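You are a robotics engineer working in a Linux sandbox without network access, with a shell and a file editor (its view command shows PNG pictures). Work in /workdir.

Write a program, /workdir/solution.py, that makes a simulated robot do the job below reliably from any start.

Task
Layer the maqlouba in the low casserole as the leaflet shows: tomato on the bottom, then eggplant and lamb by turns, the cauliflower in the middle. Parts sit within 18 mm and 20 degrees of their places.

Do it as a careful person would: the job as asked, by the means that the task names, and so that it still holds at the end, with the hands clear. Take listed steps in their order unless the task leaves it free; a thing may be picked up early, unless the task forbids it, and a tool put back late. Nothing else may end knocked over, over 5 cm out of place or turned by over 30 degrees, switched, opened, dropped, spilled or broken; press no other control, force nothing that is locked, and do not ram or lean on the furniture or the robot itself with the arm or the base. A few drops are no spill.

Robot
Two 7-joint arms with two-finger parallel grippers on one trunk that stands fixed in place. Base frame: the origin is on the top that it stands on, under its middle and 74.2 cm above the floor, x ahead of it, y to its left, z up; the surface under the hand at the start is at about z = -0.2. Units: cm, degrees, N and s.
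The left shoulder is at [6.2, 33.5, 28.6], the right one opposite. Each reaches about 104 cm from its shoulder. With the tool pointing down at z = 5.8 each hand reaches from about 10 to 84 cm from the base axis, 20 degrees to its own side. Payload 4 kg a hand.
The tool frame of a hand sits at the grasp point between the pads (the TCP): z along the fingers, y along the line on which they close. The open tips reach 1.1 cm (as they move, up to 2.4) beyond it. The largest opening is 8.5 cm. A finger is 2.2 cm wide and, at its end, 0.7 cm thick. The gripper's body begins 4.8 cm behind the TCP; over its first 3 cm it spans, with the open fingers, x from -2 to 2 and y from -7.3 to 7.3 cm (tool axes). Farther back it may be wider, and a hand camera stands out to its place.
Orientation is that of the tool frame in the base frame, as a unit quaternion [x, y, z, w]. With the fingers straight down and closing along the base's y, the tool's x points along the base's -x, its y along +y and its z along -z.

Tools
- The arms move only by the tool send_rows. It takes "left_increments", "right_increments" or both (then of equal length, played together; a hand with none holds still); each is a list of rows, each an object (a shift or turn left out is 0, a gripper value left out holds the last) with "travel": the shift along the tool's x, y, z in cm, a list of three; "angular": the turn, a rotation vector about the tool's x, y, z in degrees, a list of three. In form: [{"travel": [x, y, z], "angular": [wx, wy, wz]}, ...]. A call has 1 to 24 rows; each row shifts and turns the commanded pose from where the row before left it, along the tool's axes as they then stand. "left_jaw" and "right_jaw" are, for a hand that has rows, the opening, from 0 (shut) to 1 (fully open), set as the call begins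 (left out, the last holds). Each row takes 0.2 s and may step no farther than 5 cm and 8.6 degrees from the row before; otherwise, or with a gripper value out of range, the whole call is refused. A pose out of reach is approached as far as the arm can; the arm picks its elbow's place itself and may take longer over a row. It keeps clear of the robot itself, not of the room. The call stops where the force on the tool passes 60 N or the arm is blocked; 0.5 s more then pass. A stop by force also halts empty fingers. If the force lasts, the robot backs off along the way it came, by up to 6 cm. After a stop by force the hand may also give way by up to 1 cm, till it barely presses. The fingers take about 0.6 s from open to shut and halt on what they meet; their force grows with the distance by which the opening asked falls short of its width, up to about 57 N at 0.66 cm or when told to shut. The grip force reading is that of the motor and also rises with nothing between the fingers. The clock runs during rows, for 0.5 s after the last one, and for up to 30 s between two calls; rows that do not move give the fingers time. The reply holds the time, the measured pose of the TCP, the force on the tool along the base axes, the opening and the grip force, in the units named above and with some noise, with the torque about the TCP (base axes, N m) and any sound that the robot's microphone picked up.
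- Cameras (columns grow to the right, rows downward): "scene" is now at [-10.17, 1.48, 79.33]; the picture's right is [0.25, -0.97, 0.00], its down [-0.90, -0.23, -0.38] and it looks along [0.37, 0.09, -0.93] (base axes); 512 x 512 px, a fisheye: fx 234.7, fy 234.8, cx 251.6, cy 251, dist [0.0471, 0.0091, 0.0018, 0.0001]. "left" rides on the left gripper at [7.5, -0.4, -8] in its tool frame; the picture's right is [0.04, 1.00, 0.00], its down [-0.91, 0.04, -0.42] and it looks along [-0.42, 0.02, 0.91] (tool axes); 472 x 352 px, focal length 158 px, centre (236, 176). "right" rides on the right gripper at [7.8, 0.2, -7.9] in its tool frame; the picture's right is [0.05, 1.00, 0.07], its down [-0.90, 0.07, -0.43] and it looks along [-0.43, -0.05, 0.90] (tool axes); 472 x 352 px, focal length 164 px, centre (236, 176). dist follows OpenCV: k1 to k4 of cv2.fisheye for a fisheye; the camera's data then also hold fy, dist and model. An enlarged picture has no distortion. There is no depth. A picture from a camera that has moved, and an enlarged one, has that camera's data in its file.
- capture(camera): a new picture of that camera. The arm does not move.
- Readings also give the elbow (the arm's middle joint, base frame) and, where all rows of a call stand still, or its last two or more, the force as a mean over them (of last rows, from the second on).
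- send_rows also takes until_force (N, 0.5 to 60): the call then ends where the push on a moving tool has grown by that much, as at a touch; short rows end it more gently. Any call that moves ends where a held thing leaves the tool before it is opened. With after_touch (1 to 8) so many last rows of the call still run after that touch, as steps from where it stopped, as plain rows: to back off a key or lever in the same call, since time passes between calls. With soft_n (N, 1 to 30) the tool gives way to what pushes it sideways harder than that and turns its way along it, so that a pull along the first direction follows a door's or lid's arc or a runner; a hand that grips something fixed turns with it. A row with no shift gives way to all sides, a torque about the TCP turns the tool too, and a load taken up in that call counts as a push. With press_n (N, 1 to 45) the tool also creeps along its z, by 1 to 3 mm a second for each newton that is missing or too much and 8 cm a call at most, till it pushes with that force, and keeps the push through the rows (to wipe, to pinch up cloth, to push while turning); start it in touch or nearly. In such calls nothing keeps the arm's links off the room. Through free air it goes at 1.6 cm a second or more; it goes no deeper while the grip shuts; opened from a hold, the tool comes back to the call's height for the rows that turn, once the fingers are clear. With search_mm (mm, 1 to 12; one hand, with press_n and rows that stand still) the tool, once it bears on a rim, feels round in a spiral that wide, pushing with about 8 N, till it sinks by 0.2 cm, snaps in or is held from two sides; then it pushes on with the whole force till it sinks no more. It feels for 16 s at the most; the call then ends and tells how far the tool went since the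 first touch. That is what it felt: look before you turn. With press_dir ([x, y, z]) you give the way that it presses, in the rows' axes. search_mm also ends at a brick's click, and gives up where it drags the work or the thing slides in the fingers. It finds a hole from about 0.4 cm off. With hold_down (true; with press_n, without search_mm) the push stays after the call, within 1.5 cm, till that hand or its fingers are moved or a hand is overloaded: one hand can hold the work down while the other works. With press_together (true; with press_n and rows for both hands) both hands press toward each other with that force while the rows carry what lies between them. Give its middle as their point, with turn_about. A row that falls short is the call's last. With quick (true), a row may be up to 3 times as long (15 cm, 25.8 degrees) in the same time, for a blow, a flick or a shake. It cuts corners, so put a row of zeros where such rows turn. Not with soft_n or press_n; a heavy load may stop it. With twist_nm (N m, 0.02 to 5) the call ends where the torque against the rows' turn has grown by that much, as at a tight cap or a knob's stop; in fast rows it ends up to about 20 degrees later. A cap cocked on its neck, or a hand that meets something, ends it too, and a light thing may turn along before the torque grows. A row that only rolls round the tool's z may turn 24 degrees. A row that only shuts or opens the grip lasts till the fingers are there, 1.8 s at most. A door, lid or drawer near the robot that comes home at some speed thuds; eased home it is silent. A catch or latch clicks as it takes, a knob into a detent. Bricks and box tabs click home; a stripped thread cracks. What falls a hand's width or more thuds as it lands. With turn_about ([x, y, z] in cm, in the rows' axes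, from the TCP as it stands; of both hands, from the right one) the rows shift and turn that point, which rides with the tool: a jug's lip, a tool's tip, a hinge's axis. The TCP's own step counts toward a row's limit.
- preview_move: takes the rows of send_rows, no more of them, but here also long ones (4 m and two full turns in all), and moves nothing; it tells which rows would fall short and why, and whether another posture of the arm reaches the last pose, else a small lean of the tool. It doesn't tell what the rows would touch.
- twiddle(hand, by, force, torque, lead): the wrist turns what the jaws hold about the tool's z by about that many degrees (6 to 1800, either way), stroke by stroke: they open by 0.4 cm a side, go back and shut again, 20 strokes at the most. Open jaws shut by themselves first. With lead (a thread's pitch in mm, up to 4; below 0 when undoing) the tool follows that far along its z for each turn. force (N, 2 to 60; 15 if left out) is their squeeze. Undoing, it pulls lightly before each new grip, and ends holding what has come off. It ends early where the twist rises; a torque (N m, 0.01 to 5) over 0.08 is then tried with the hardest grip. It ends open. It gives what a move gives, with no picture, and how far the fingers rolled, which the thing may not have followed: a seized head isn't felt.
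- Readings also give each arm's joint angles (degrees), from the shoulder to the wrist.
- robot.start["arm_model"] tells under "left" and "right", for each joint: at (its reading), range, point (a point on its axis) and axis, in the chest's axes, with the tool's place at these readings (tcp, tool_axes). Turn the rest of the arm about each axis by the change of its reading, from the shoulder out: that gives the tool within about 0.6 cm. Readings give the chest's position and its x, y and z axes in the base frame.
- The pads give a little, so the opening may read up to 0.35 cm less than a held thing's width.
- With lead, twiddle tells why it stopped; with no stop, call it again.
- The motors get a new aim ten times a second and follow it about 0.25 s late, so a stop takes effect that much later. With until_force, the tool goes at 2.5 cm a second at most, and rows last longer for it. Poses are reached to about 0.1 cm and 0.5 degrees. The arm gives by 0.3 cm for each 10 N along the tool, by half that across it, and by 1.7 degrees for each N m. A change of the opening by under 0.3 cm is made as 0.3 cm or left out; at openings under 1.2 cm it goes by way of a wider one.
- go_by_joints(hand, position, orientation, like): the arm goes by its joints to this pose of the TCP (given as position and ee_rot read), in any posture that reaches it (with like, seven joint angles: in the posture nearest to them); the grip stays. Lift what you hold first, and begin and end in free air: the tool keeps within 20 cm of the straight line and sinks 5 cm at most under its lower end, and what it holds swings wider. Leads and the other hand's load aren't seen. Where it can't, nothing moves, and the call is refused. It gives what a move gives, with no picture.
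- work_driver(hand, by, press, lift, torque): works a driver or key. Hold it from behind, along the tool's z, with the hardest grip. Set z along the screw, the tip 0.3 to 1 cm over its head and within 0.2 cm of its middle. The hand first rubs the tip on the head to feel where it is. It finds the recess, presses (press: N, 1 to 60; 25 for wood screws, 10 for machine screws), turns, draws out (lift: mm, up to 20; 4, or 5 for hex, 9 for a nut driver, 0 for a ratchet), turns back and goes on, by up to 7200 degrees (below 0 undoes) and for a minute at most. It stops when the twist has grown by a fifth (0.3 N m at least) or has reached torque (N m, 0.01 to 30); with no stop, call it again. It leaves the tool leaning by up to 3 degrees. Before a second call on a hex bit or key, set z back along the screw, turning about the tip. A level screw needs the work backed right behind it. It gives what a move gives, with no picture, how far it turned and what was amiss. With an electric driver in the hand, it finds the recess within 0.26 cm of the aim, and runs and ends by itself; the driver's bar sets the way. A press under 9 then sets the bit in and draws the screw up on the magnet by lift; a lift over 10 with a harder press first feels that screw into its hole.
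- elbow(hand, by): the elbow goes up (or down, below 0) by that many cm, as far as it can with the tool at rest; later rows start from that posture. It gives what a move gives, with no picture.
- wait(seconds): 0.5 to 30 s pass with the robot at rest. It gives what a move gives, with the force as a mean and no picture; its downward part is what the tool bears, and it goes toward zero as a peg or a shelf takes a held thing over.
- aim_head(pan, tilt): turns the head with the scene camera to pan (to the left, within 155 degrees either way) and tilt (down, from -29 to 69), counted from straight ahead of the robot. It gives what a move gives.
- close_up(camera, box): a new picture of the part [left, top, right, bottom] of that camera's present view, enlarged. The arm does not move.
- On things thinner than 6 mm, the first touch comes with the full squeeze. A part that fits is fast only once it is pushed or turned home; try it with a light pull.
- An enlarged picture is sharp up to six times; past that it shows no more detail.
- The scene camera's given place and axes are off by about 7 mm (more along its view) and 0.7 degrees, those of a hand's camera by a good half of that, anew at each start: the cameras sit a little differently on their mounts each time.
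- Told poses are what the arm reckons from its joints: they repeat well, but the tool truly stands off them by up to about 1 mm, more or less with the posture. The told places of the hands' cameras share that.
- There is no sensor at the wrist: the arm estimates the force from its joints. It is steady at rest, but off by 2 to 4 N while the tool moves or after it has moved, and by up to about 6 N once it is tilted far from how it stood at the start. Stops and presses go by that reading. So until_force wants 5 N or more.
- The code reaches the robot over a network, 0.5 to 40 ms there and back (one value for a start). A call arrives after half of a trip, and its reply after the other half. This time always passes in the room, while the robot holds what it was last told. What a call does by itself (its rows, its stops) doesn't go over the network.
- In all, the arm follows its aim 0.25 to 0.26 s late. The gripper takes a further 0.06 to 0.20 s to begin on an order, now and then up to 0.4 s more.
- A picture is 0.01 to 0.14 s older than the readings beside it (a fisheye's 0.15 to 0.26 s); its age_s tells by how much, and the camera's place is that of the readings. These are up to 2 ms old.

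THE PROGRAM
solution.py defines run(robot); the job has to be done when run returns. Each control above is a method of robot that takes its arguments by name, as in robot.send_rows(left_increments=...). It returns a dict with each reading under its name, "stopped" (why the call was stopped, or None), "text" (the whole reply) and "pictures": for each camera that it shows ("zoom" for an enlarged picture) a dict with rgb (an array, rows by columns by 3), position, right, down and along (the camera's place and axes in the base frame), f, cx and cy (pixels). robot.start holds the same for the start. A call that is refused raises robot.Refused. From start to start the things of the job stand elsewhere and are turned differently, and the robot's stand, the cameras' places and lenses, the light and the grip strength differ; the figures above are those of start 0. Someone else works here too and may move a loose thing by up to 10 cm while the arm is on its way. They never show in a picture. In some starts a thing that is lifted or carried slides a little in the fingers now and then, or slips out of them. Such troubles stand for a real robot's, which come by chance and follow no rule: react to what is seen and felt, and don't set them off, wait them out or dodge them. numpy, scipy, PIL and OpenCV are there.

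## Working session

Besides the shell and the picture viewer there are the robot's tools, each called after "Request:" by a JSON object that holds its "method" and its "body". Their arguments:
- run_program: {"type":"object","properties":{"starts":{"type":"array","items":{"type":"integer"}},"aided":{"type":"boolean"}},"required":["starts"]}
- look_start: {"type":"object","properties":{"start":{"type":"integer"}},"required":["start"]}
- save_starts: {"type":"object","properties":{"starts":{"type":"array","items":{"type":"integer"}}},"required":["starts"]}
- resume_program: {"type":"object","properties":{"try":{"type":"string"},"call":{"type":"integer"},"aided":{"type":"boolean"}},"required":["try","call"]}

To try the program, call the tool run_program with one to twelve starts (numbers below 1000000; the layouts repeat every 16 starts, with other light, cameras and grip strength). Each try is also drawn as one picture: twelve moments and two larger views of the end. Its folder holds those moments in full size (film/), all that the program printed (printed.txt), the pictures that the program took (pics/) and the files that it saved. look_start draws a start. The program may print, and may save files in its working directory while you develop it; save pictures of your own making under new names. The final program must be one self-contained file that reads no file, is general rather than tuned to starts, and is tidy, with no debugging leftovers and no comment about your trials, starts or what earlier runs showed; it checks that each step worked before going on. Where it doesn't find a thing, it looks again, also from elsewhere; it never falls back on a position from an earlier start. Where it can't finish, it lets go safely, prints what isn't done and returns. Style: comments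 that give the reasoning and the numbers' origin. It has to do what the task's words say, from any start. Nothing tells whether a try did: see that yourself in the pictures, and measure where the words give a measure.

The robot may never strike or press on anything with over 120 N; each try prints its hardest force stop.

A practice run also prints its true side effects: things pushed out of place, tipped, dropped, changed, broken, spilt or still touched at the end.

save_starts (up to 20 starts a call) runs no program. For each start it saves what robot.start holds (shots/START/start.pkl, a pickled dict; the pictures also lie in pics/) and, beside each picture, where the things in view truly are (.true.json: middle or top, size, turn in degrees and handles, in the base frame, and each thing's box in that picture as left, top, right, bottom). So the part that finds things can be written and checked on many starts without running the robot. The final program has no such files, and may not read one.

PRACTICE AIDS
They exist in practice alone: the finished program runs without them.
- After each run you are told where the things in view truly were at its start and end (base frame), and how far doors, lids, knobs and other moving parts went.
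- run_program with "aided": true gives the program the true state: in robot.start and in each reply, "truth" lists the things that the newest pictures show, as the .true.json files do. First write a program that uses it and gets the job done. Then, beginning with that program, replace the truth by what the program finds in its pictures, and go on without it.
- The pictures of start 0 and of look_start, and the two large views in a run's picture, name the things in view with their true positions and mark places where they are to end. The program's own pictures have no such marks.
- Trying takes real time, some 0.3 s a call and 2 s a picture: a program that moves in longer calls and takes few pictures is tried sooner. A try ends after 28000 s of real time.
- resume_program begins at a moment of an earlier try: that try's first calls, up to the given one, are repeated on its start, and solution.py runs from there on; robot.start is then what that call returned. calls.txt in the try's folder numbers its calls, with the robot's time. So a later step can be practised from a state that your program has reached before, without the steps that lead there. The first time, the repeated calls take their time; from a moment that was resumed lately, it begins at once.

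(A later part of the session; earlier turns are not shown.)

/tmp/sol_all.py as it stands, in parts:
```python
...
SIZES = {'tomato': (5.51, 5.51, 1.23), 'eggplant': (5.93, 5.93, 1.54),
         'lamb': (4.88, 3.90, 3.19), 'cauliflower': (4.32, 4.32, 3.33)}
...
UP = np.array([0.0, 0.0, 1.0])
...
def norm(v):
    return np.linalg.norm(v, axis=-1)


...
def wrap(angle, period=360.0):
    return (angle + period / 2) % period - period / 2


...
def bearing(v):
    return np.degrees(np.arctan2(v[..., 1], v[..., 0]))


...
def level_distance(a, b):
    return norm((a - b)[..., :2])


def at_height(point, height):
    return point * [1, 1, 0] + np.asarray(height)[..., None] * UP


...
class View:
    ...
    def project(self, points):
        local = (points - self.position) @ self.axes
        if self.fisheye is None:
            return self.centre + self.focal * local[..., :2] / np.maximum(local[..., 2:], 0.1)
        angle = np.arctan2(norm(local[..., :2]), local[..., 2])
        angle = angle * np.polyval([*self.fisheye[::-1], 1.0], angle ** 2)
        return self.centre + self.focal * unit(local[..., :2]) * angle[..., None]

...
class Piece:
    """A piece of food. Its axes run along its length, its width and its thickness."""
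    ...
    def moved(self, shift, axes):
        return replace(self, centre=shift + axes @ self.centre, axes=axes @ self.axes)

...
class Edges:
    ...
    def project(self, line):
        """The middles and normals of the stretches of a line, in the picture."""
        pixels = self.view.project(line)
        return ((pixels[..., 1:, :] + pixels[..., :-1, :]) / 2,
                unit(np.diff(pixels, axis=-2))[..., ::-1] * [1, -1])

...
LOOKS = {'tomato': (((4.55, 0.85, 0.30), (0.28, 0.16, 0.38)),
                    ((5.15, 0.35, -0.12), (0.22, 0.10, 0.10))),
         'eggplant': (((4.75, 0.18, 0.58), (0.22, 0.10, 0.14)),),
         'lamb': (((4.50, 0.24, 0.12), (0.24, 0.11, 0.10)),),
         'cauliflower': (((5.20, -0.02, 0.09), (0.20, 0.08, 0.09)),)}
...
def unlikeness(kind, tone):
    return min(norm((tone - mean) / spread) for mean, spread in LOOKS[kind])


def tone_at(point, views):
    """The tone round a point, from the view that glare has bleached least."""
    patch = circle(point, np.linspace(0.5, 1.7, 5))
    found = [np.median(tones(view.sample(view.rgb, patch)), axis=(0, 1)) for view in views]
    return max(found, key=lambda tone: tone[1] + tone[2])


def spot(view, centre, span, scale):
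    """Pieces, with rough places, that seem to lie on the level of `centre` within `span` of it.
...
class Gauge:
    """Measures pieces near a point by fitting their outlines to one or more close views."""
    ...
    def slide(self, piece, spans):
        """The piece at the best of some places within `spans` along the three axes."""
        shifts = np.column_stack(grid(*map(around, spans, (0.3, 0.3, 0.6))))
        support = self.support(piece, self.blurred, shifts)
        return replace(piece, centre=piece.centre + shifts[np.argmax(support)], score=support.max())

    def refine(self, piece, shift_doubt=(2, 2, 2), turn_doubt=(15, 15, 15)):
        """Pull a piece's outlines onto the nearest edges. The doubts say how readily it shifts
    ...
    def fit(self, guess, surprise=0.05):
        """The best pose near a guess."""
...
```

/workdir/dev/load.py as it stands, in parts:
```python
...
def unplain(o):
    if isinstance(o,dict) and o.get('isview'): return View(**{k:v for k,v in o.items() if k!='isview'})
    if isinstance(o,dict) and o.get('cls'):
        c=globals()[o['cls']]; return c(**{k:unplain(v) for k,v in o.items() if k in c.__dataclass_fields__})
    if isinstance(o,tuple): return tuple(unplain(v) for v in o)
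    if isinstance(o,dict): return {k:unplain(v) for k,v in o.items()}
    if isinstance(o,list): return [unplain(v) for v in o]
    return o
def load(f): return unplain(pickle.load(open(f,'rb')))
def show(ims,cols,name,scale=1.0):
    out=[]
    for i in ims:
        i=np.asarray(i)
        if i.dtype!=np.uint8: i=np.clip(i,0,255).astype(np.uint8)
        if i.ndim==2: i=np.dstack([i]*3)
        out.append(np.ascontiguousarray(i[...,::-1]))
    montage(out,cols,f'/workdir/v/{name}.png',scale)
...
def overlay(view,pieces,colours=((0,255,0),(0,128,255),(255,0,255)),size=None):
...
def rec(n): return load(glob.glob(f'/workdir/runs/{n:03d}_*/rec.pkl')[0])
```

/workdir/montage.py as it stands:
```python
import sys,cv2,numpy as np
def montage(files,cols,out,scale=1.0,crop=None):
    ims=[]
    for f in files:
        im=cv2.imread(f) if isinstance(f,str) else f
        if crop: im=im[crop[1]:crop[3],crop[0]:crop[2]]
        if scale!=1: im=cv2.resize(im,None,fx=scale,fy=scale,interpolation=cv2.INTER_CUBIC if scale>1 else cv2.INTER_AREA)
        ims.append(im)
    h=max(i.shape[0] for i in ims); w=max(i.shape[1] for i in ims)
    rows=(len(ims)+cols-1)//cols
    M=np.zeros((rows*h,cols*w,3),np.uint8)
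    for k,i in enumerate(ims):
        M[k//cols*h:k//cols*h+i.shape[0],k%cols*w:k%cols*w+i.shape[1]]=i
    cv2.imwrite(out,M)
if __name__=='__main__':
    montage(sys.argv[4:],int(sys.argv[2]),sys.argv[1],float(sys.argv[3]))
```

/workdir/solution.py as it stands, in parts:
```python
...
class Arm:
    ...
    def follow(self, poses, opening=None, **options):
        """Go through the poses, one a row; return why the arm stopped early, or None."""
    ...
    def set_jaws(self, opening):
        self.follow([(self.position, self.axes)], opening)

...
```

```bash
cd /workdir && for s in 6 14 8 13 0 3; do echo == $s; sort runs/032_start$s/log.txt | sed 's/  */ /g; s/ right//; s/ left//' | cut -c1-330; done
```

```text
== 6


lamb1 w3.83 9:3/1.8 13:3/2.6 9:3/1.4 14:3/2.8 7:3/1.9 12:3/2.1 5:3/1.3 13:3/2.6 6:3/1.5 11:3/2.2 
lamb2 w3.83 10:3/1.9 6:3/1.6 10:3/2.6 14:6/3.1 9:3/1.7 13:6/2.9 11:3/2.2 15:3/2.5 6:3/1.3 13:3/2.8 skip cauliflower 0 [ 0.06 -0.03 0.35]
== 14




caul0 w4.42 4:3/3.4<-5.0 T0 F0.1> 5:-3/1.9<-5.0 T0 F0.1> moved
lamb0 w3.99 26:19/1.8 32:23/3.0 26:23/2.1 30:26/3.4 moved
lamb1 w3.99 14:7/1.8 8:3/1.3 14:7/2.6 9:7/2.0 7:3/1.7 17:7/2.1 moved
lamb2 w3.99 0:-4/1.0<-5.0 T0 F0.0> 11:7/2.1<-0.3 T0 F2.0> 15:7/2.7<-0.3 T1 F2.2> -1:-4/1.7<-5.0 T0 F0.1> -1:-10/2.1<-5.0 T0 F0.0> -2:-1/1.7<-5.0 T0 F0.0> moved
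== 8

caul0 w4.30 14:7/2.1 10:7/1.9 9:2/1.5 28:30/0.2SPIKE ['18:14/0.8,0.8', '23:14/1.1,0.9', '28:30/0.1,0.2'] <-5.0 T0 F0.1> 68:57/2.0 54:50/1.9 48:41/1.0 62:57/3.0 53:46/1.5 49:41/2.0 
lamb0 w3.88 11:13/1.4 12:8/1.5 16:13/2.6 15:13/1.5 20:13/2.6 16:13/1.8 20:20/0.0SPIKE ['10:8/1.0,1.2', '15:8/1.3,1.0', '20:20/0.2,0.0'] <-5.0 T0 F0.0> 54:52/2.3 50:48/1.9 56:52/3.3 
lamb1 w3.88 14:13/1.6 13:13/1.4 19:13/2.9 14:13/2.1 12:8/1.7 17:13/2.3 15:8/1.7 8:8/1.4 16:13/2.9 11:8/2.0 
lamb2 w3.88 15:13/1.6 21:15/2.3 15:13/2.0 14:8/2.1 9:8/1.5 18:13/2.9 11:8/1.6 20:15/0.1SPIKE ['10:8/0.5,1.2', '15:8/0.9,1.0', '20:15/0.0,0.1'] <-5.0 T0 F0.1> 56:52/2.4 58:52/3.1 
== 13

lamb0 w3.71 11:4/2.5 7:4/1.6 11:6/2.5 10:4/1.4 5:4/1.4 11:6/2.9 10:4/1.9 14:6/2.5 10:4/1.5 11:6/3.4 
lamb1 w3.71 9:4/1.3 8:4/1.5 4:4/1.3 14:6/2.5 7:4/2.0 moved
lamb2 w3.71 15:6/2.7 11:6/1.4 15:12/2.4 14:6/2.3 19:12/2.9 13:6/1.9 16:12/3.1 10:6/1.9 16:12/3.4 13:6/1.5 
skip cauliflower 0 [-0.04 0.21 0.35]
== 0


caul0 w4.31 14:10/1.7 20:15/1.8 24:20/2.1 8:2/2.4 13:7/2.2 19:7/2.4 23:15/1.3 17:15/0.1SPIKE ['7:2/0.9,1.1', '12:2/1.0,0.3', '17:15/0.0,0.1'] <-5.0 T0 F0.0> 63:62/0.2SPIKE ['53:51/1.0,1.3', '58:46/1.3,1.1', '63:62/22.1,0.2'] <-0.7 T0 F0.0 STOP> 69:72/0.2 
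lamb0 w3.89 16:4/2.1 moved
lamb1 w3.89 9:4/1.3 13:4/2.4 9:4/1.8 14:4/2.1 12:4/1.2 17:4/2.2 10:4/1.7 13:4/2.4 11:4/1.8 16:4/1.9 
lamb2 w3.89 moved
== 3


caul0 w4.28 moved
lamb1 w3.86 14:6/2.2 8:3/1.5 14:6/1.9 9:3/1.7 17:6/2.3 7:3/1.4 15:6/2.1 8:6/1.8 16:6/2.0 16:6/2.9 
lamb2 w3.86 20:9/2.6 16:9/1.4 20:9/1.9 14:6/1.5 19:9/2.5 13:6/1.6 16:9/2.7 10:6/1.5 11:6/1.2 13:9/2.4 
setback no path is free
```

```bash
cd /workdir && cat > /tmp/a.py <<'EOF'
import pickle,glob,numpy as np
np.set_printoptions(suppress=True,precision=2,linewidth=200)
for s in (6,14,8,13,0,3):
  for f in sorted(glob.glob(f'runs/032_start{s}/g_*.pkl')):
    k,R=pickle.load(open(f,'rb')); A=[]
    for seq,sp,dz,t,F in R:
        A+=seq[:-1] if sp else seq
        if sp: break
    if len(A)<8: continue
    A=np.array(A); o=f'{s} {f.split("_")[-1][:-4][:4]} '
    for lo in np.arange(-.025,.33,.05):
        m=(A[:,0]>=lo)&(A[:,0]<lo+.05)
        if m.any(): F=(A[m,2]+A[m,4])/2; sh=(A[m,0]-A[m,3])*100; o+=f'| d{lo*100+2.5:.0f} n{m.sum()} F{F.mean():.1f}±{F.std():.1f} s{sh.mean():.0f}±{sh.std():.0f} '
    print(o,'noise',round(np.std(A[:,2]-A[:,4])/1.41,2))
EOF
python /tmp/a.py; grep -h jaws runs/025_start13/log.txt | head -20
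```

```text
6 lamb | d0 n10 F0.3±0.4 s1±2 | d5 n10 F1.0±0.6 s3±2 | d10 n7 F1.4±0.6 s6±1 | d15 n3 F2.5±0.3 s10±0  noise 0.24
6 lamb | d0 n10 F0.1±0.1 s2±1 | d5 n10 F0.7±0.6 s4±3 | d10 n8 F1.6±0.8 s6±1 | d15 n4 F2.8±0.3 s9±2  noise 0.2
14 lamb | d0 n4 F0.1±0.1 s1±4 | d5 n4 F0.1±0.0 s1±2 | d10 n4 F0.0±0.0 s1±4 | d15 n4 F0.1±0.0 s1±3 | d20 n4 F0.3±0.4 s4±1 | d25 n4 F1.5±0.6 s5±3 | d30 n2 F2.8±0.1 s6±3  noise 0.23
14 lamb | d0 n6 F0.1±0.0 s2±2 | d5 n6 F0.8±0.6 s3±2 | d10 n5 F1.4±0.6 s5±2 | d15 n3 F2.2±0.3 s8±1  noise 0.24
14 lamb | d0 n6 F1.5±0.5 s2±4 | d5 n2 F0.5±0.1 s2±0 | d10 n2 F1.2±0.9 s5±2 | d15 n1 F2.7±0.0 s7±0  noise 0.24
8 caul | d5 n4 F0.4±0.2 s4±1 | d10 n4 F1.1±0.6 s4±3 | d15 n2 F1.0±1.0 s7±1 | d20 n1 F0.8±0.0 s4±0 | d25 n1 F1.0±0.0 s9±0  noise 0.19
8 lamb | d0 n7 F0.1±0.0 s1±3 | d5 n7 F0.4±0.4 s2±2 | d10 n7 F0.9±0.6 s4±3 | d15 n5 F1.5±0.5 s5±2 | d20 n1 F2.3±0.0 s8±0  noise 0.22
8 lamb | d0 n10 F0.1±0.1 s1±3 | d5 n10 F0.4±0.4 s1±2 | d10 n10 F0.8±0.6 s4±2 | d15 n7 F1.9±0.6 s4±3 | d20 n1 F2.9±0.0 s6±0  noise 0.22
8 lamb | d0 n8 F0.1±0.1 s1±3 | d5 n8 F0.2±0.3 s3±2 | d10 n8 F0.9±0.6 s3±2 | d15 n6 F1.3±0.5 s5±2 | d20 n2 F2.6±0.2 s6±0  noise 0.21
13 lamb | d0 n10 F0.1±0.1 s3±1 | d5 n10 F0.7±0.6 s4±3 | d10 n8 F2.1±0.8 s6±1 | d15 n1 F2.5±0.0 s8±0  noise 0.24
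13 lamb | d0 n5 F0.1±0.1 s2±1 | d5 n5 F0.8±0.8 s3±3 | d10 n3 F1.1±0.5 s5±0 | d15 n1 F1.9±0.0 s8±0  noise 0.26
13 lamb | d0 n10 F0.1±0.0 s2±2 | d5 n10 F0.2±0.3 s3±4 | d10 n10 F0.8±0.7 s4±0 | d15 n8 F2.2±0.7 s6±2 | d20 n1 F2.8±0.0 s7±0  noise 0.21
0 caul | d0 n1 F0.3±0.0 s3±0 | d5 n8 F0.3±0.3 s3±3 | d10 n8 F0.8±0.7 s5±3 | d15 n6 F1.1±0.6 s6±3 | d20 n4 F1.4±0.6 s8±2 | d25 n2 F1.6±0.1 s6±2  noise 0.27
0 lamb | d0 n10 F0.1±0.2 s1±3 | d5 n10 F0.4±0.4 s4±2 | d10 n10 F1.3±0.4 s6±2 | d15 n5 F2.2±0.2 s11±2  noise 0.24
3 lamb | d0 n10 F0.2±0.2 s2±3 | d5 n10 F0.7±0.4 s3±3 | d10 n9 F1.2±0.3 s6±2 | d15 n6 F2.2±0.3 s9±1  noise 0.22
3 lamb | d0 n10 F0.1±0.0 s2±4 | d5 n10 F0.2±0.2 s3±3 | d10 n10 F0.9±0.5 s4±2 | d15 n8 F1.6±0.7 s7±2 | d20 n3 F2.1±0.3 s10±0  noise 0.21
  jaws 4.70 -> 4.67 F0.0 [-0.8 -0.4  0.5]
  jaws 4.70 -> 4.64 F2.7 [1.1 0.4 2.7]
  jaws 4.70 -> 4.67 F2.1 [ 0.5 -1.3  2.6]
  jaws 4.70 -> 4.67 F2.2 [-0.1  0.8  2.7]
  jaws 4.70 -> 4.67 F1.6 [ 0.1 -1.1  3.3]
  jaws 4.70 -> 4.67 F0.5 [-0.2  1.3  0.5]
  jaws 4.70 -> 4.75 F0.9 [-0.3 -1.3  3.4]
  jaws 4.70 -> 4.67 F2.1 [-0.8  0.2  4.9]
  jaws 4.70 -> 4.56 F2.4 [-0.6 -1.3  1.6]
  jaws 5.36 -> 5.43 F8.8 [-1.5 -1.3  1.1]
  jaws 5.36 -> 5.48 F4.8 [ 0.4 -0.3 -1. ]
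  jaws 5.36 -> 5.40 F3.3 [0.6 0.2 0.1]
  jaws 4.51 -> 4.48 F0.1 [-0.2  1.4  0.5]
  jaws 4.37 -> 4.40 F0.1 [-0.2  1.4  0.6]
  jaws 4.23 -> 4.29 F0.0 [-0.2  1.3  0.5]
  jaws 4.09 -> 4.08 F0.1 [-0.8  0.6  1. ]
  jaws 3.95 -> 4.05 F2.1 [0.  0.9 0. ]
  jaws 3.81 -> 4.00 F6.4 [0.6 1.2 0. ]
  jaws 4.51 -> 4.48 F0.0 [ 1.  -0.4  1.4]
  jaws 4.37 -> 4.40 F0.1 [1.4 0.6 0.2]
```

```bash
cd /workdir && cat > dev/x_grip5.py <<'EOF'
def wanted(p): return p.kind in ('tomato', 'eggplant')
def treat(robot, arm, p, g):
    a0, d = {'tomato': ((0, .08), (0, .12), (0, .16), (0, .2), (0, .25), (-.08, .1), (-.08, .14)), 'eggplant': ((-.1, .06), (-.1, .1), (-.05, .12))}[p.kind][p.n]
    print('from', a0, 'd', d, end=' '); bad = 0; out = []
    for rep in range(24):
        arm.set_jaws(g.width + .8); arm.set_jaws(g.width - a0); time.sleep(np.random.rand() * .1)
        t0 = arm.readings['time']; s = arm.follow([(arm.position, arm.axes)], g.width - d)
        a = [bool(s), arm.readings['time'] - t0, g.width - arm.opening, arm.grip_force]
        arm.readings = robot.wait(seconds=0.5); a += [g.width - arm.opening, arm.grip_force]
        out.append(a); spike = a[0] or abs(a[2] - a[4]) > .15 or max(a[3], a[5]) > 12; bad += spike
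        if spike: print(f'[{rep}: {"L" * a[0]} t{a[1]:.1f} {a[2]*100:.0f}/{a[3]:.0f}>{a[4]*100:.0f}/{a[5]:.0f}]', end=' ')
        if bad > 2: break
    o = np.array(out, float); print('n', len(o), 'bad', bad, 'depth', np.percentile(o[:, 4] * 100, (0, 25, 50, 75, 100)).round(), 'F', np.percentile(o[:, 5], (0, 50, 100)).round(1), 't', np.percentile(o[:, 1], (0, 50, 100)).round(1), end='')
EOF
cat src/[a-g]_*.py dev/x_base.py dev/x_grip5.py > solution.py
```

```text
(no output)
```

Request:
{"method": "run_program", "body": {"starts": [8], "aided": true}}

```text
start 8: the program ran to its end; ended at 1183 s after 1086 calls; force stops 0; side effects: none; picture: runs/033_start8/film.png
truly, at the start (base frame, cm): low casserole middle [36.0, -3.7, 3.7], turned -96.0 degrees; tomato slice middle [39.1, -31.8, 1.3], turned 78.0 degrees; tomato slice middle [13.8, -18.5, 0.1], turned 143.0 degrees; tomato slice middle [50.7, -32.4, 1.3], turned -14.0 degrees; tomato slice middle [37.8, -53.6, 0.1], turned -25.0 degrees; tomato slice middle [43.7, -38.8, 1.3], turned 69.0 degrees; tomato slice middle [16.8, -40.8, 0.1], turned 122.0 degrees; tomato slice middle [48.6, -45.2, 1.3], turned -141.0 degrees; eggplant slice middle [43.1, 23.9, 1.5], turned -40.0 degrees; lamb chunk middle [17.0, 22.8, 1.2], turned 0.0 degrees; eggplant slice middle [15.4, 15.0, 0.3], turned 74.0 degrees; lamb chunk middle [29.7, 33.2, 1.1], turned -158.0 degrees; eggplant slice middle [40.0, 33.6, 0.3], turned 123.0 degrees; lamb chunk middle [50.7, 21.6, 1.1], turned 36.0 degrees; cauliflower floret middle [24.0, 15.1, 2.4], turned 49.0 degrees; white cutting board middle [42.3, -34.8, 0.1], turned -83.0 degrees
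truly, at the end (base frame, cm): low casserole middle [36.0, -3.7, 3.7], turned -96.0 degrees; tomato slice middle [39.1, -31.8, 1.3], turned 78.0 degrees; tomato slice middle [13.8, -18.4, 0.1], turned 142.0 degrees; tomato slice middle [50.7, -32.4, 1.3], turned -14.0 degrees; tomato slice middle [37.8, -53.7, 0.1], turned -25.0 degrees; tomato slice middle [43.7, -38.8, 1.3], turned 71.0 degrees; tomato slice middle [16.8, -40.7, 0.1], turned 122.0 degrees; tomato slice middle [48.7, -45.1, 1.3], turned -141.0 degrees; eggplant slice middle [43.1, 23.9, 1.5], turned -40.0 degrees; lamb chunk middle [17.0, 22.8, 1.2], turned 0.0 degrees; eggplant slice middle [15.4, 15.1, 0.3], turned 74.0 degrees; lamb chunk middle [29.7, 33.2, 1.1], turned -158.0 degrees; eggplant slice middle [40.0, 33.6, 0.3], turned 123.0 degrees; lamb chunk middle [50.7, 21.6, 1.1], turned 36.0 degrees; cauliflower floret middle [24.0, 15.1, 2.4], turned 49.0 degrees; small serving board middle [33.2, 19.0, 0.1], turned -83.0 degrees
```

```bash
cd /workdir && for s in 8; do echo == $s; sort runs/033_start$s/log.txt | sed 's/  */ /g; s/ right//; s/ left//' | cut -c1-330; done
```

```text
== 8

eggp0 w5.90 from -0.1 d 0.06 n 24 bad 0 depth [-15. -15. -15. -15. -15.] F [0. 0.1 0.2] t [0.7 0.8 0.9]
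eggp1 w5.90 from -0.1 d 0.1 n 24 bad 0 depth [-6. -6. -6. -6. 10.] F [0. 0. 5.1] t [0.7 0.8 1.3]
eggp2 w5.90 from -0.05 d 0.12 n 24 bad 0 depth [-6. -3. -1. -1. -1.] F [0. 0.1 0.1] t [0.7 0.8 0.8]
toma0 w5.48 from 0 d 0.08 n 24 bad 0 depth [-4. 1. 1. 1. 1.] F [0. 0. 0.1] t [0.7 0.8 0.8]
toma1 w5.48 from 0 d 0.12 n 24 bad 0 depth [-4. -4. -4. -4. -4.] F [0. 0.1 0.2] t [0.7 0.8 0.9]
toma2 w5.48 from 0 d 0.16 n 24 bad 0 depth [ 1. 1. 1. 19. 40.] F [0. 0.1 1.3] t [0.7 0.8 1.3]
toma3 w5.48 from 0 d 0.2 [22: L t1.2 33/1>33/1] n 24 bad 1 depth [19. 24. 26. 28. 33.] F [0.2 0.8 1.3] t [1. 1.3 1.3]
toma4 w5.48 from 0 d 0.25 [1: L t1.4 19/0>17/0] [5: L t1.3 19/0>19/2] n 24 bad 2 depth [17. 24. 24. 24. 33.] F [0.2 1. 2.1] t [0.7 1.3 1.4]
toma5 w5.48 from -0.08 d 0.1 n 24 bad 0 depth [-4. -4. -4. -4. -4.] F [0. 0.1 0.2] t [0.7 0.8 0.8]
toma6 w5.48 from -0.08 d 0.14 [0: L t1.3 19/1>17/0] n 24 bad 1 depth [-4. -4. 17. 17. 24.] F [0. 0.6 1.3] t [0.8 1.3 1.4]
```

```bash
cd /workdir && cat > /tmp/a.py <<'EOF'
import sys; sys.path.insert(0,'dev')
from load import *
S={}
for f in sorted(glob.glob('runs/02[25]_*/rec.pkl')):
    for r in pickle.load(open(f,'rb')):
        if r[0]!='hand': continue
        (v,),h,s,pos,ax,sq=unplain(r[1]); c=[t for t in r[2] if t['name'].startswith(h.kind)]
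        w=s.moved(pos,ax); t=min(c,key=lambda t:norm(w.centre-t['centre'])) if c else None
        held=t is not None and norm(w.centre-t['centre'])<2.5
        S.setdefault((h.kind,bool(held)),[]).append((s.score,unlikeness(s.kind,s.tone)))
        if held and h.kind=='lamb' and abs(h.axes[1,0])>.7: print('long', f[5:16], round(wrap(bearing(w.axes[:,0])-t['yaw'],180)), round(w.tilt), t['tilt'])
for k,v in sorted(S.items()):
    v=np.array(v); print(k,len(v),np.percentile(v[:,0],(0,2,10,50,90,100)),np.percentile(v[:,1],(0,10,50,90,98,100)))
    if not k[1]: print('   ',v.tolist() and v.round(2).tolist())
EOF
python /tmp/a.py
```

```text
long 022_start0/ 0 0 0
long 022_start0/ 1 0 1
long 022_start10 0 0 0
long 022_start10 -1 1 3
long 022_start10 0 0 0
long 022_start10 -1 0 0
long 022_start10 -1 1 0
long 022_start10 0 0 2
long 022_start4/ 0 0 0
long 022_start4/ 0 0 0
long 022_start4/ 0 1 0
long 022_start4/ 0 1 1
long 022_start5/ 1 80 80
long 022_start5/ 2 20 20
long 022_start9/ -1 1 0
long 022_start9/ -1 1 0
long 022_start9/ 0 0 0
long 022_start9/ -1 0 1
long 025_start11 1 1 0
long 025_start11 1 0 1
long 025_start13 1 0 0
long 025_start13 1 0 0
long 025_start13 0 1 3
long 025_start13 2 1 0
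long 025_start13 1 10 9
long 025_start14 -1 0 0
long 025_start14 0 0 0
long 025_start14 -1 0 1
long 025_start14 2 1 0
long 025_start14 1 0 1
long 025_start14 1 1 0
long 025_start14 1 11 9
long 025_start2/ -1 0 0
long 025_start2/ 0 0 0
long 025_start2/ 0 2 0
long 025_start2/ 0 0 1
long 025_start29 0 1 0
long 025_start29 0 0 1
long 025_start3/ 0 1 0
long 025_start3/ 0 1 0
long 025_start6/ 1 0 0
long 025_start6/ 1 0 0
long 025_start6/ 0 0 0
long 025_start6/ -1 0 2
long 025_start8/ 1 1 0
long 025_start8/ 1 1 1
long 025_start8/ -1 1 0
long 025_start8/ 0 1 1
('cauliflower', True) 26 [0.22 0.23 0.25 0.39 0.51 0.55] [0.69 0.99 1.82 2.7  3.36 3.53]
('eggplant', True) 98 [0.55 0.61 0.67 0.75 0.82 0.86] [0.39 0.82 1.57 4.81 6.15 6.4 ]
('lamb', False) 1 [0.24 0.24 0.24 0.24 0.24 0.24] [2.61 2.61 2.61 2.61 2.61 2.61]
    [[0.24, 2.61]]
('lamb', True) 96 [0.34 0.35 0.39 0.47 0.56 0.62] [0.35 0.84 1.38 2.27 3.11 3.46]
('tomato', False) 8 [0.01 0.02 0.05 0.11 0.19 0.2 ] [3.87 3.88 4.39 5.12 5.49 5.58]
    [[0.1, 4.36], [0.13, 3.96], [0.07, 5.58], [0.2, 4.44], [0.19, 4.92], [0.08, 4.43], [0.17, 3.88], [0.01, 3.87]]
('tomato', True) 267 [0.4  0.53 0.61 0.71 0.79 0.86] [0.22 0.68 1.43 3.18 4.26 4.69]
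```

```bash
cd /workdir && grep -n -v -E '^  (near|jaws|hand|release|touched)' runs/025_start15/log.txt | tail -48 | sed 's/  */ /g' | cut -c1-200; tail -30 runs/025_start15/calls.txt | cut -c1-200
```

```text
127: review 2 t0.1/74 t0.2/52 t0.1/26 t0.1/25 t0.3/50 t0.1/55 t0.1/55 e0.1/67 e0.1/73 e0.2/69 l0.4/65 | lamb [34.79 5.99 3.18] t0 s0.65 ledge err [-0.01 -0.11 0.08] T0
128:693s inspect right lamb [16.42 17.55 1.9 ] 2 -> lamb [15.88 18.34 1.41] t0 s0.59 ledge err [-0.02 -0.06 0.11] T0
129: grasp c0.09 w3.9 o5.7 lean0 dir-19 held[-0. 0. 1.44] j[-0. 42. -8.]
137: review 2 t0.2/70 t0.2/43 t0.2/30 t0.1/33 t0.3/30 t0.2/51 e0.1/76 e0.1/69 e0.1/69 l0.5/54 l0.3/54 t0.1/55 | toma [27.58 -3.71 0.98] t1 s0.55 err [-0.02 -0.01 0.08] T0
138:743s inspect right lamb [30.75 21.71 2.57] 2 -> lamb [30.75 21.64 2.63] t0 s0.60 ledge err [ 0.05 -0.06 0.03] T0
139: grasp c0.00 w3.9 o5.7 lean0 dir-86 held[-0. 0. 1.44] j[ -0. 55. -62.]
145: STOP stopped in row 11 (right hand): the held thing left the tool; the commanded pose is now the measured one
146:Trying again: stopped in row 11 (right hand): the held thing left the tool; the commanded pose is now the measured one.
148:Trying again: the lamb isn't in the fingers.
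149: review 2 t0.2/73 t0.2/56 t0.1/26 t0.1/28 t0.3/27 t0.5/27 e0.4/58 e0.1/70 e0.2/67 l0.7/50 l0.3/57 t0.1/26 l5.8/37! | lamb [29.3 5.67 4.15] t80 s0.37 ledge err [-5.3 -0.23 1.05] T0
150: locate_pot False Pot(rim=array([32.86, 0.76, 8.23]), scale=np.float64(0.9887641549898024), far_handle=np.float64(10.0))
151: review 3 t0.2/72 t0.2/54 t0.1/24 t0.1/27 t0.3/25 t0.5/27 e0.4/58 e0.1/69 e0.2/68 l0.7/54 l0.3/55 t0.1/26 MISSING | toma [27.57 -3.72 0.98] t1 s0.26 err [-0.03 -0.02 0.08] T0
152:837s inspect right caul [16.82 9.97 1.9 ] 3 -> None
153:849s inspect left caul [49.84 31.61 1.9 ] 2 -> caul [51.23 33.07 1.4 ] t0 s0.49 ledge err [ 0.03 -0.03 -0. ] T0
154:861s inspect right lamb [6.25 5.25 1.9 ] 2 -> None
155:870s inspect right lamb [39.21 14.89 1.9 ] 2 -> None
156:876s inspect right lamb [0.17 3.37 1.9 ] 2 -> None
157:Trying again: the arm fell short.
158: STOP stopped in row 6 (right hand): the arm was blocked (hand on something outside); the commanded pose is now the measured one
159:Trying again: stopped in row 6 (right hand): the arm was blocked (hand on something outside); the commanded pose is now the measured one.
160: STOP stopped in row 4 (right hand): the force on the tool passed its limit at 70 N (the readings are from after the stop); the commanded pose is now the me
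161:Trying again: stopped in row 4 (right hand): the force on the tool passed its limit at 70 N (the readings are from after the stop); the commanded pose is now the measured one.
162: STOP stopped in row 10 (right hand): the arm was blocked (hand on something outside); the commanded pose is now the measured one
163:Trying again: stopped in row 10 (right hand): the arm was blocked (hand on something outside); the commanded pose is now the measured one.
164: STOP stopped in row 21 (right hand): the force on the tool passed its limit at 122 N (the readings are from after the stop); the commanded pose is now the 
165:Trying again: stopped in row 21 (right hand): the force on the tool passed its limit at 122 N (the readings are from after the stop); the commanded pose is now the measured one.
166: STOP stopped in row 22 (right hand): the force on the tool passed its limit at 60 N (the readings are from after the stop); the commanded pose is now the m
167:Trying again: stopped in row 22 (right hand): the force on the tool passed its limit at 60 N (the readings are from after the stop); the commanded pose is now the measured one.
168:908s inspect right lamb [ -0.12 -55.08 1.9 ] 2 -> None
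169:Trying again: the hand can't look at a place.
170:925s inspect left caul [48.98 6.83 1.9 ] 2 -> None
171:930s inspect left caul [50.92 9.89 1.9 ] 2 -> None
172:935s inspect left caul [49.88 1.58 1.9 ] 2 -> None
173:943s inspect left caul [18.68 -4.12 1.9 ] 2 -> None
174:950s inspect left caul [19.21 0.91 1.9 ] 2 -> None
175:Trying again: the arm fell short.
176:Trying again: the hand can't look at a place.
177:975s inspect left caul [44.98 4.31 1.9 ] 2 -> None
178:983s inspect left caul [48.36 -2.96 1.9 ] 2 -> None
179:989s inspect left lamb [48.58 4.46 1.9 ] 2 -> None
180:995s inspect left caul [26.32 23.4 1.9 ] 2 -> None
181:1013s inspect left caul [-12.47 47.85 1.9 ] 2 -> None
182:Trying again: no path is free.
183:Trying again: no path is free.
184:Trying again: no path is free.
185:Not done: step 5 of the leaflet lacks a piece of lamb.
186:Not done: step 6 of the leaflet lacks a piece of cauliflower.
187:cpu {'__init__': 5, 'take_stock': 2, 'calibrate': 5, 'refine': 23, 'inspect': 22, 'plan_release': 5, 'plan_grasp': 5, 'find_in_hand': 2, 'recognise': 37} 86 real 762
518 950.1 s close_up
519 955.6 s send_rows
520 956.5 s send_rows
521 961.9 s send_rows
522 967.3 s send_rows
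523 968.2 s send_rows
524 972.9 s send_rows
525 972.9 s close_up
526 975.1 s send_rows
527 975.1 s close_up
528 978.2 s send_rows
529 978.2 s close_up
530 981.6 s send_rows
531 983.3 s elbow
532 983.3 s close_up
533 986.6 s send_rows
534 986.6 s close_up
535 988.8 s send_rows
536 988.8 s close_up
537 992.8 s send_rows
538 992.8 s close_up
539 995.3 s send_rows
540 995.4 s close_up
541 1001.1 s send_rows
542 1003.8 s send_rows
543 1006.0 s elbow
544 1006.0 s close_up
545 1011.5 s send_rows
546 1012.8 s send_rows
547 1012.8 s close_up
```

```bash
cd /workdir && ls runs/025_start15/film | head -20; awk '$2>866 && $2<910' runs/025_start15/calls.txt | tr '\n' ';'; ls runs/025_start15/pics | tail -70 | head -12
```

```text
00_0s.png
01_30s.png
02_70s.png
03_116s.png
04_163s.png
05_229s.png
06_324s.png
07_458s.png
08_632s.png
09_743s.png
10_882s.png
11_1013s.png
476 867.7 s send_rows;477 867.7 s close_up;478 870.3 s send_rows;479 870.3 s close_up;480 873.6 s send_rows;481 873.6 s close_up;482 876.4 s send_rows;483 876.5 s close_up;484 882.0 s send_rows;485 883.8 s send_rows;486 885.1 s send_rows;487 887.6 s send_rows;488 892.4 s send_rows;489 897.5 s send_rows;490 899.0 s elbow;491 901.4 s send_rows;492 903.1 s elbow;493 903.1 s close_up;494 908.3 s send_rows;495 908.3 s close_up;504_zoom.json
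504_zoom.png
507_zoom.json
507_zoom.png
509_zoom.json
509_zoom.png
512_zoom.json
512_zoom.png
514_zoom.json
514_zoom.png
518_zoom.json
518_zoom.png
```

View /workdir/runs/025_start15/film.png

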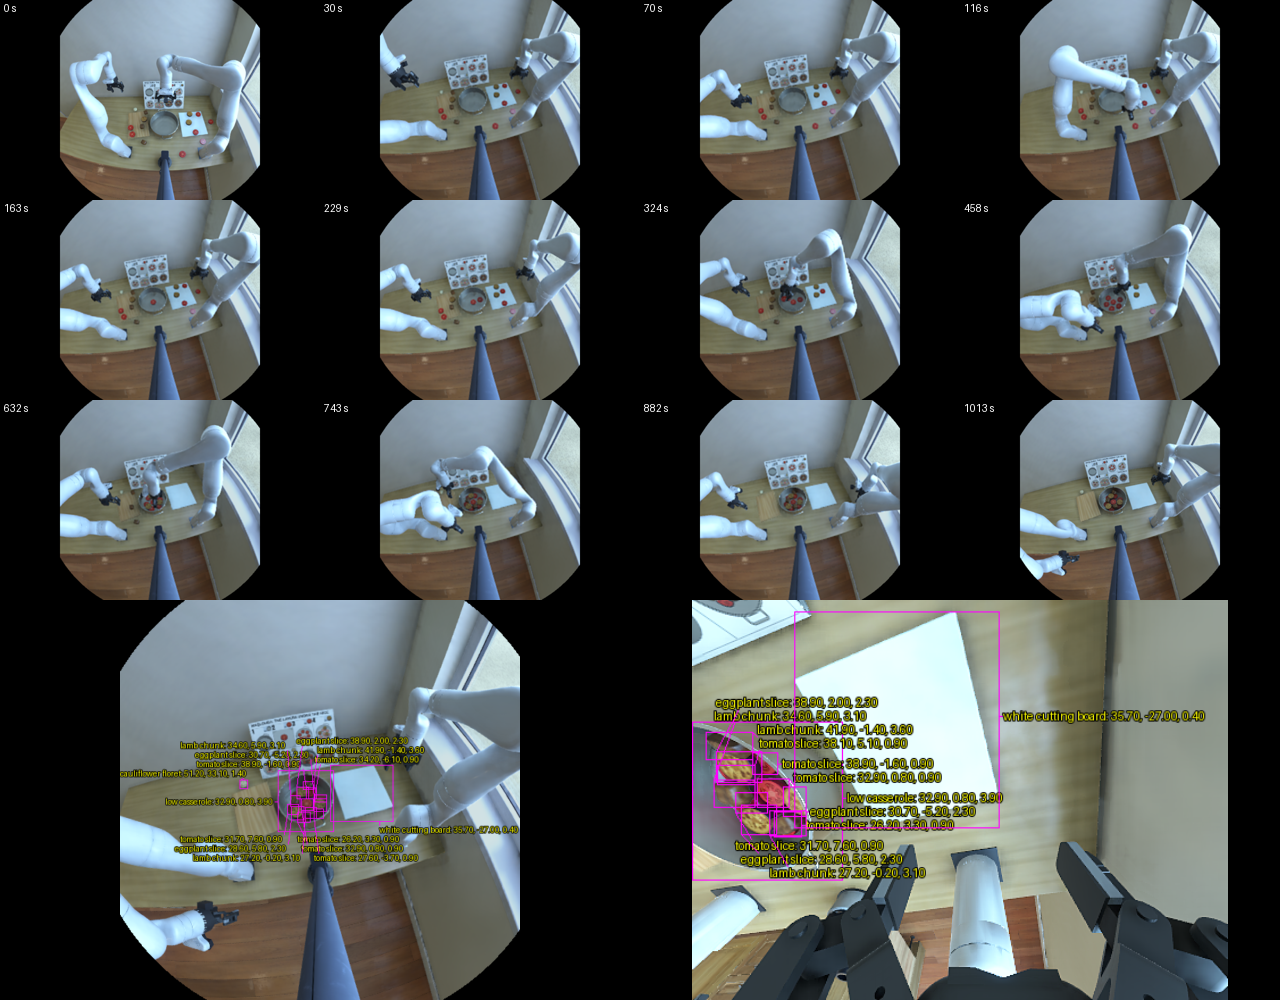

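```bash
cd /workdir && cat > /tmp/a.py <<'EOF'
import sys; sys.path.insert(0,'dev')
from load import *
R=[r for r in load('runs/025_start15/rec.pkl') if r[0]=='review'][-1]
e,v,m,r,pot=R[1]
T=[t for t in R[2] if t['name'].startswith('lamb')]; print(T[-1])
ims=[]
for view in v:
    im=view.rgb.copy()
    for s in spot(view,pot.floor+2*UP,12,1.0):
        q=view.project(s.centre); cv2.putText(im,f'{s.kind[0]}{s.score*100:.0f}/{unlikeness("lamb",s.tone):.0f}',(int(q[0])-20,int(q[1])),0,.5,(0,255,0),1)
    ims.append(im)
show(ims,3,'a')
EOF
python /tmp/a.py
```

```text
{'name': 'lamb chunk', 'centre': [27.2, -0.2, 3.1], 'size': [4.8, 3.9, 3.2], 'yaw': 99.0, 'tilt': 0, 'foot_top_z': [1.5, 4.6]}
```

View /workdir/v/a.png

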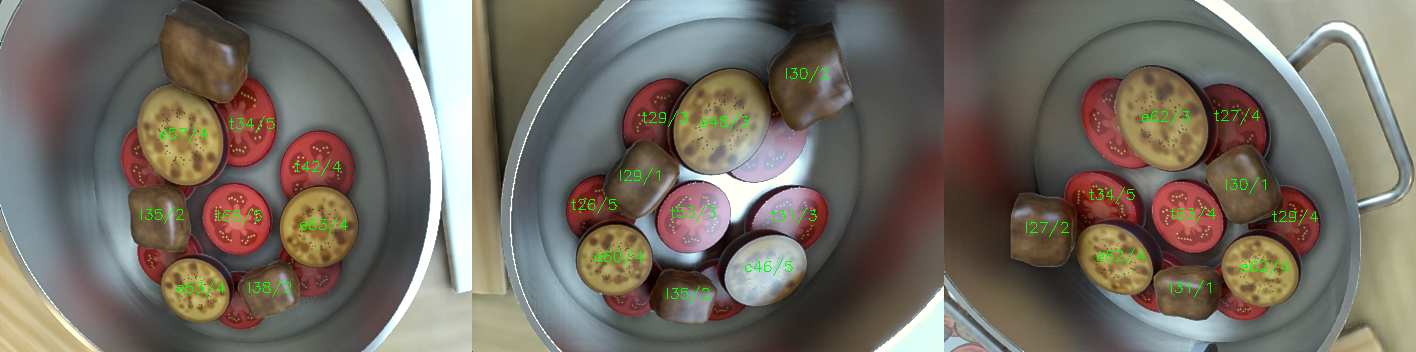

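```bash
cd /workdir && cat > /tmp/a.py <<'EOF'
import sys,time; sys.path.insert(0,'dev')
from load import *
R=[r for r in load('runs/025_start15/rec.pkl') if r[0]=='review'][-1]
e,v,m,r,pot=R[1]
T=[t for t in R[2] if t['name'].startswith('lamb') and t['tilt']>20]; print(T)
g=Gauge(v,pot.floor+2*UP)
sp=[s for view in v for s in spot(view,pot.floor+2*UP,12,1.0) if level_distance(s.centre,np.array(T[0]['centre']))<3]
F=[]
for c in [s.centre for s in sp]+[np.array(T[0]['centre'])]:
    t=time.time(); f=g.fit(replace(e[-1],centre=c)); print(c,f.centre,f.tilt,f.score,unlikeness('lamb',f.tone),time.time()-t); F.append(f)
t=time.time()
rs=Rotation.random(400,random_state=0).as_matrix()
st=sorted((g.slide(replace(e[-1],centre=sp[0].centre+UP,axes=a),(1.2,1.2,1.8)) for a in rs),key=lambda p:-p.score)
print(time.time()-t)
G=sorted((g.refine(g.refine(s)) for s in st[:25]),key=lambda p:-p.score); print(time.time()-t)
for f in G[:6]: print(f.centre,round(f.tilt),round(f.score,3),f.axes[2])
show([overlay(x,[G[0],F[0]]) for x in v],3,'a')
EOF
python /tmp/a.py
```

```text
[{'name': 'lamb chunk', 'centre': [41.9, -1.4, 3.6], 'size': [4.8, 3.9, 3.2], 'yaw': 51.0, 'tilt': 123, 'foot_top_z': [1.0, 6.2]}]
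[42.31 -1.94  2.27] [41.94 -1.6   4.16] 0.011512134082636002 0.21213847179826764 1.660111847447168 1.4125487804412842
[43.51 -1.34  2.27] [42.38 -1.23  3.11] 0.011061742858893291 0.22110042235817895 1.7724665240804733 1.3934669494628906
[41.9 -1.4  3.6] [41.3  -1.09  3.69] 90.07723253517953 0.2963077631464763 2.1333420134794805 1.3891568183898926
2.632966995239258
3.5948915481567383
[41.67 -1.63  3.8 ] 60 0.354 [-0.77 -0.4   0.49]
[41.73 -1.53  4.02] 60 0.344 [0.86 0.15 0.5 ]
[42.13 -1.56  3.42] 55 0.343 [0.15 0.8  0.58]
[41.6  -0.9   3.94] 115 0.322 [ 0.82  0.4  -0.42]
[41.85 -1.24  3.55] 142 0.32 [ 0.52  0.32 -0.79]
[41.84 -1.44  3.27] 119 0.319 [ 0.12  0.87 -0.48]
```

View /workdir/v/a.png

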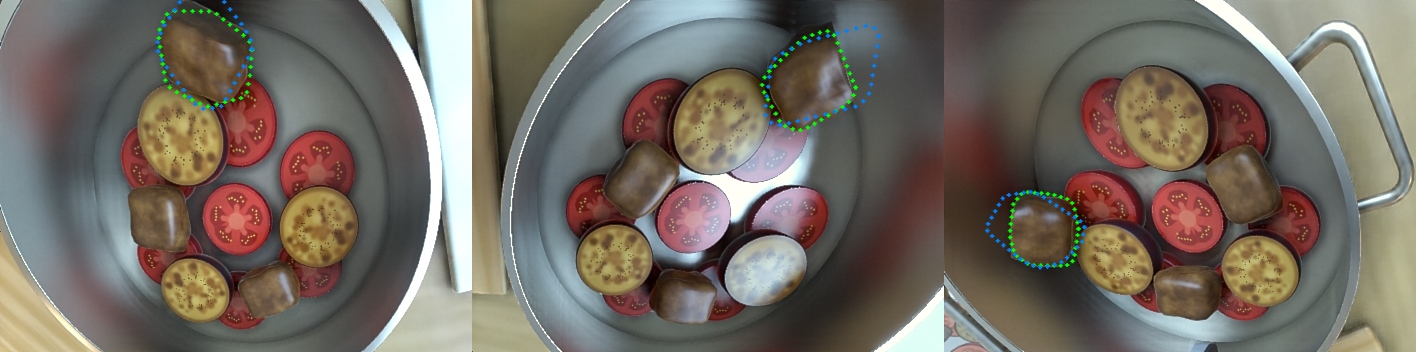

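```bash
cd /workdir && grep -E 'stock|inspect' runs/025_start7/log.txt | sed 's/  */ /g; s/np.float64//' | cut -c1-420 | sed -n '2p;9,16p'; cat > /tmp/a.py <<'EOF'
import sys,time; sys.path.insert(0,'dev')
from load import *
ims=[]
for r in load('runs/025_start7/rec.pkl'):
    if r[0]=='inspect':
        v,g,res,pot=r[1]
        T=[t for t in r[2] if t['name'].split()[0] in SIZES and level_distance(np.array(t['centre']),g.centre)<3]
        if res is None and T:
            t=T[0]; c=np.array(t['centre']); print(t['name'],c,g.kind,g.score,g.tone); G=Gauge(v,c)
            for x in v: tn=tone_at(c,[x]); print('  ',tn,[round(unlikeness(k,tn),1) for k in LOOKS],[(s.kind,round(s.score,2)) for s in spot(x,at_height(c,pot.table+2),11,1) if level_distance(s.centre,c)<3])
            for k in ('tomato','eggplant'):
                f=G.fit(Piece(k,pot.scale,c)); print('  ',k,f.centre-c,f.score)
            ims+=[cv2.resize(x.rgb,(300,240)) for x in v]
show(ims,5,'a')
EOF
python /tmp/a.py
```

```text
stock Leaflet(foot=array([49.73, -9.8 , -0.66]), backward=np.int64(8)) [-47.69 55.53] t(16,20)75 t(5,-48)74 t(26,-41)74 e(8,22)73 t(45,-39)72 t(29,-59)70 t(53,-41)70 t(43,-50)70 t(19,-32)65 c(9,6)45 l(41,22)39 l(16,9)38 l(29,23)37 l(9,10)36 l(-8,-50)32 l(15,13)25 c(32,28)24 c(14,-9)24 c(16,-14)21 c(18,-37)21 e(-19,28)20 c(19,15)20
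381s inspect right toma [ 25.98 -40.98 1.29] 2 -> toma [ 26.28 -41.11 1.17] t0 s0.78 ledge err [-0.02 -0.01 0.17] T0
427s inspect right toma [ 4.68 -48.33 1.29] 2 -> toma [ 4.36 -48.8 -0.02] t1 s0.70 err [-0.04 -0.1 0.18] T0
480s inspect right eggp [ 6.84 21.58 -0.01] 2 -> eggp [ 6.91 21.52 0.16] t0 s0.72 ledge err [-0.09 0.02 0.26] T0
526s inspect right caul [9.24 5.79 1.29] 2 -> caul [8.72 6.67 0.93] t0 s0.50 ledge err [-0.08 0.07 0.13] T0
551s inspect right lamb [ -7.67 -49.58 1.29] 3 -> None
574s inspect left eggp [-18.66 28.14 1.29] 2 -> None
595s inspect right caul [18.55 14.7 1.29] 2 -> None
608s inspect right caul [31.84 28.05 1.29] 2 -> None
eggplant slice [ 43.7 -39.    1.2] tomato 0.7240524291992188 [4.14 0.21 1.29]
   [4.3  0.26 1.06] [np.float64(4.3), np.float64(4.1), np.float64(9.5), np.float64(12.2)] [('eggplant', 0.7)]
   [4.17 0.27 1.25] [np.float64(4.6), np.float64(5.5), np.float64(11.4), np.float64(14.3)] [('tomato', 0.71)]
   [4.41 0.24 1.02] [np.float64(4.3), np.float64(3.6), np.float64(9.0), np.float64(11.5)] [('eggplant', 0.7)]
   tomato [-0.2   0.09  0.23] 0.5089334920703412
   eggplant [ 0.   -0.    0.11] 0.7878466974774573
```

View /workdir/v/a.png

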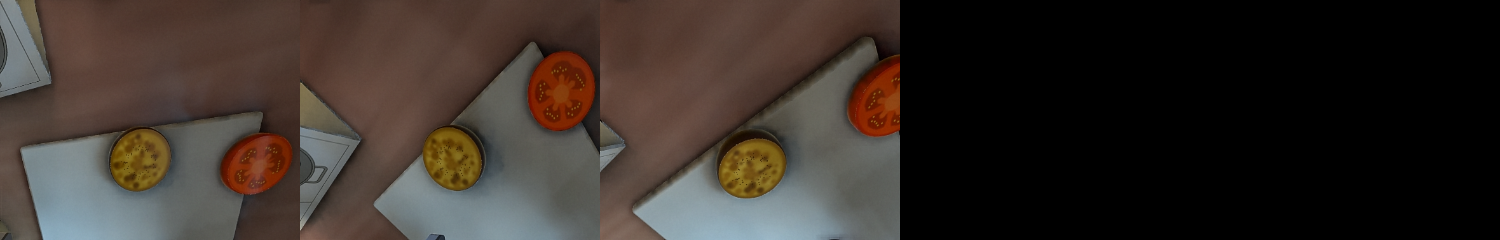

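Request:
{"method": "save_starts", "body": {"starts": [2000,2001,2002,2003,2004,2005,2006,2007,2008,2009,2010,2011,2012,2013,2014,2015,2016,2017,2018,2019]}}

```text
shots/2000: start.pkl, pics/000_scene.true.json, pics/000_right.true.json, pics/000_left.true.json
shots/2001: start.pkl, pics/000_scene.true.json, pics/000_right.true.json, pics/000_left.true.json
shots/2002: start.pkl, pics/000_scene.true.json, pics/000_right.true.json, pics/000_left.true.json
shots/2003: start.pkl, pics/000_scene.true.json, pics/000_right.true.json, pics/000_left.true.json
shots/2004: start.pkl, pics/000_scene.true.json, pics/000_right.true.json, pics/000_left.true.json
shots/2005: start.pkl, pics/000_scene.true.json, pics/000_right.true.json, pics/000_left.true.json
shots/2006: start.pkl, pics/000_scene.true.json, pics/000_right.true.json, pics/000_left.true.json
shots/2007: start.pkl, pics/000_scene.true.json, pics/000_right.true.json, pics/000_left.true.json
shots/2008: start.pkl, pics/000_scene.true.json, pics/000_right.true.json, pics/000_left.true.json
shots/2009: start.pkl, pics/000_scene.true.json, pics/000_right.true.json, pics/000_left.true.json
shots/2010: start.pkl, pics/000_scene.true.json, pics/000_right.true.json, pics/000_left.true.json
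shots/2011: start.pkl, pics/000_scene.true.json, pics/000_right.true.json, pics/000_left.true.json
shots/2012: start.pkl, pics/000_scene.true.json, pics/000_right.true.json, pics/000_left.true.json
shots/2013: start.pkl, pics/000_scene.true.json, pics/000_right.true.json, pics/000_left.true.json
shots/2014: start.pkl, pics/000_scene.true.json, pics/000_right.true.json, pics/000_left.true.json
shots/2015: start.pkl, pics/000_scene.true.json, pics/000_right.true.json, pics/000_left.true.json
shots/2016: start.pkl, pics/000_scene.true.json, pics/000_right.true.json, pics/000_left.true.json
shots/2017: start.pkl, pics/000_scene.true.json, pics/000_right.true.json, pics/000_left.true.json
shots/2018: start.pkl, pics/000_scene.true.json, pics/000_right.true.json, pics/000_left.true.json
shots/2019: start.pkl, pics/000_scene.true.json, pics/000_right.true.json, pics/000_left.true.json
```

Request:
{"method": "save_starts", "body": {"starts": [2020,2021,2022,2023,2024,2025,2026,2027,2028,2029,2030,2031,2032,2033,2034,2035,2036,2037,2038,2039]}}

```text
shots/2020: start.pkl, pics/000_scene.true.json, pics/000_right.true.json, pics/000_left.true.json
shots/2021: start.pkl, pics/000_scene.true.json, pics/000_right.true.json, pics/000_left.true.json
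shots/2022: start.pkl, pics/000_scene.true.json, pics/000_right.true.json, pics/000_left.true.json
shots/2023: start.pkl, pics/000_scene.true.json, pics/000_right.true.json, pics/000_left.true.json
shots/2024: start.pkl, pics/000_scene.true.json, pics/000_right.true.json, pics/000_left.true.json
shots/2025: start.pkl, pics/000_scene.true.json, pics/000_right.true.json, pics/000_left.true.json
shots/2026: start.pkl, pics/000_scene.true.json, pics/000_right.true.json, pics/000_left.true.json
shots/2027: start.pkl, pics/000_scene.true.json, pics/000_right.true.json, pics/000_left.true.json
shots/2028: start.pkl, pics/000_scene.true.json, pics/000_right.true.json, pics/000_left.true.json
shots/2029: start.pkl, pics/000_scene.true.json, pics/000_right.true.json, pics/000_left.true.json
shots/2030: start.pkl, pics/000_scene.true.json, pics/000_right.true.json, pics/000_left.true.json
shots/2031: start.pkl, pics/000_scene.true.json, pics/000_right.true.json, pics/000_left.true.json
shots/2032: start.pkl, pics/000_scene.true.json, pics/000_right.true.json, pics/000_left.true.json
shots/2033: start.pkl, pics/000_scene.true.json, pics/000_right.true.json, pics/000_left.true.json
shots/2034: start.pkl, pics/000_scene.true.json, pics/000_right.true.json, pics/000_left.true.json
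shots/2035: start.pkl, pics/000_scene.true.json, pics/000_right.true.json, pics/000_left.true.json
shots/2036: start.pkl, pics/000_scene.true.json, pics/000_right.true.json, pics/000_left.true.json
shots/2037: start.pkl, pics/000_scene.true.json, pics/000_right.true.json, pics/000_left.true.json
shots/2038: start.pkl, pics/000_scene.true.json, pics/000_right.true.json, pics/000_left.true.json
shots/2039: start.pkl, pics/000_scene.true.json, pics/000_right.true.json, pics/000_left.true.json
```

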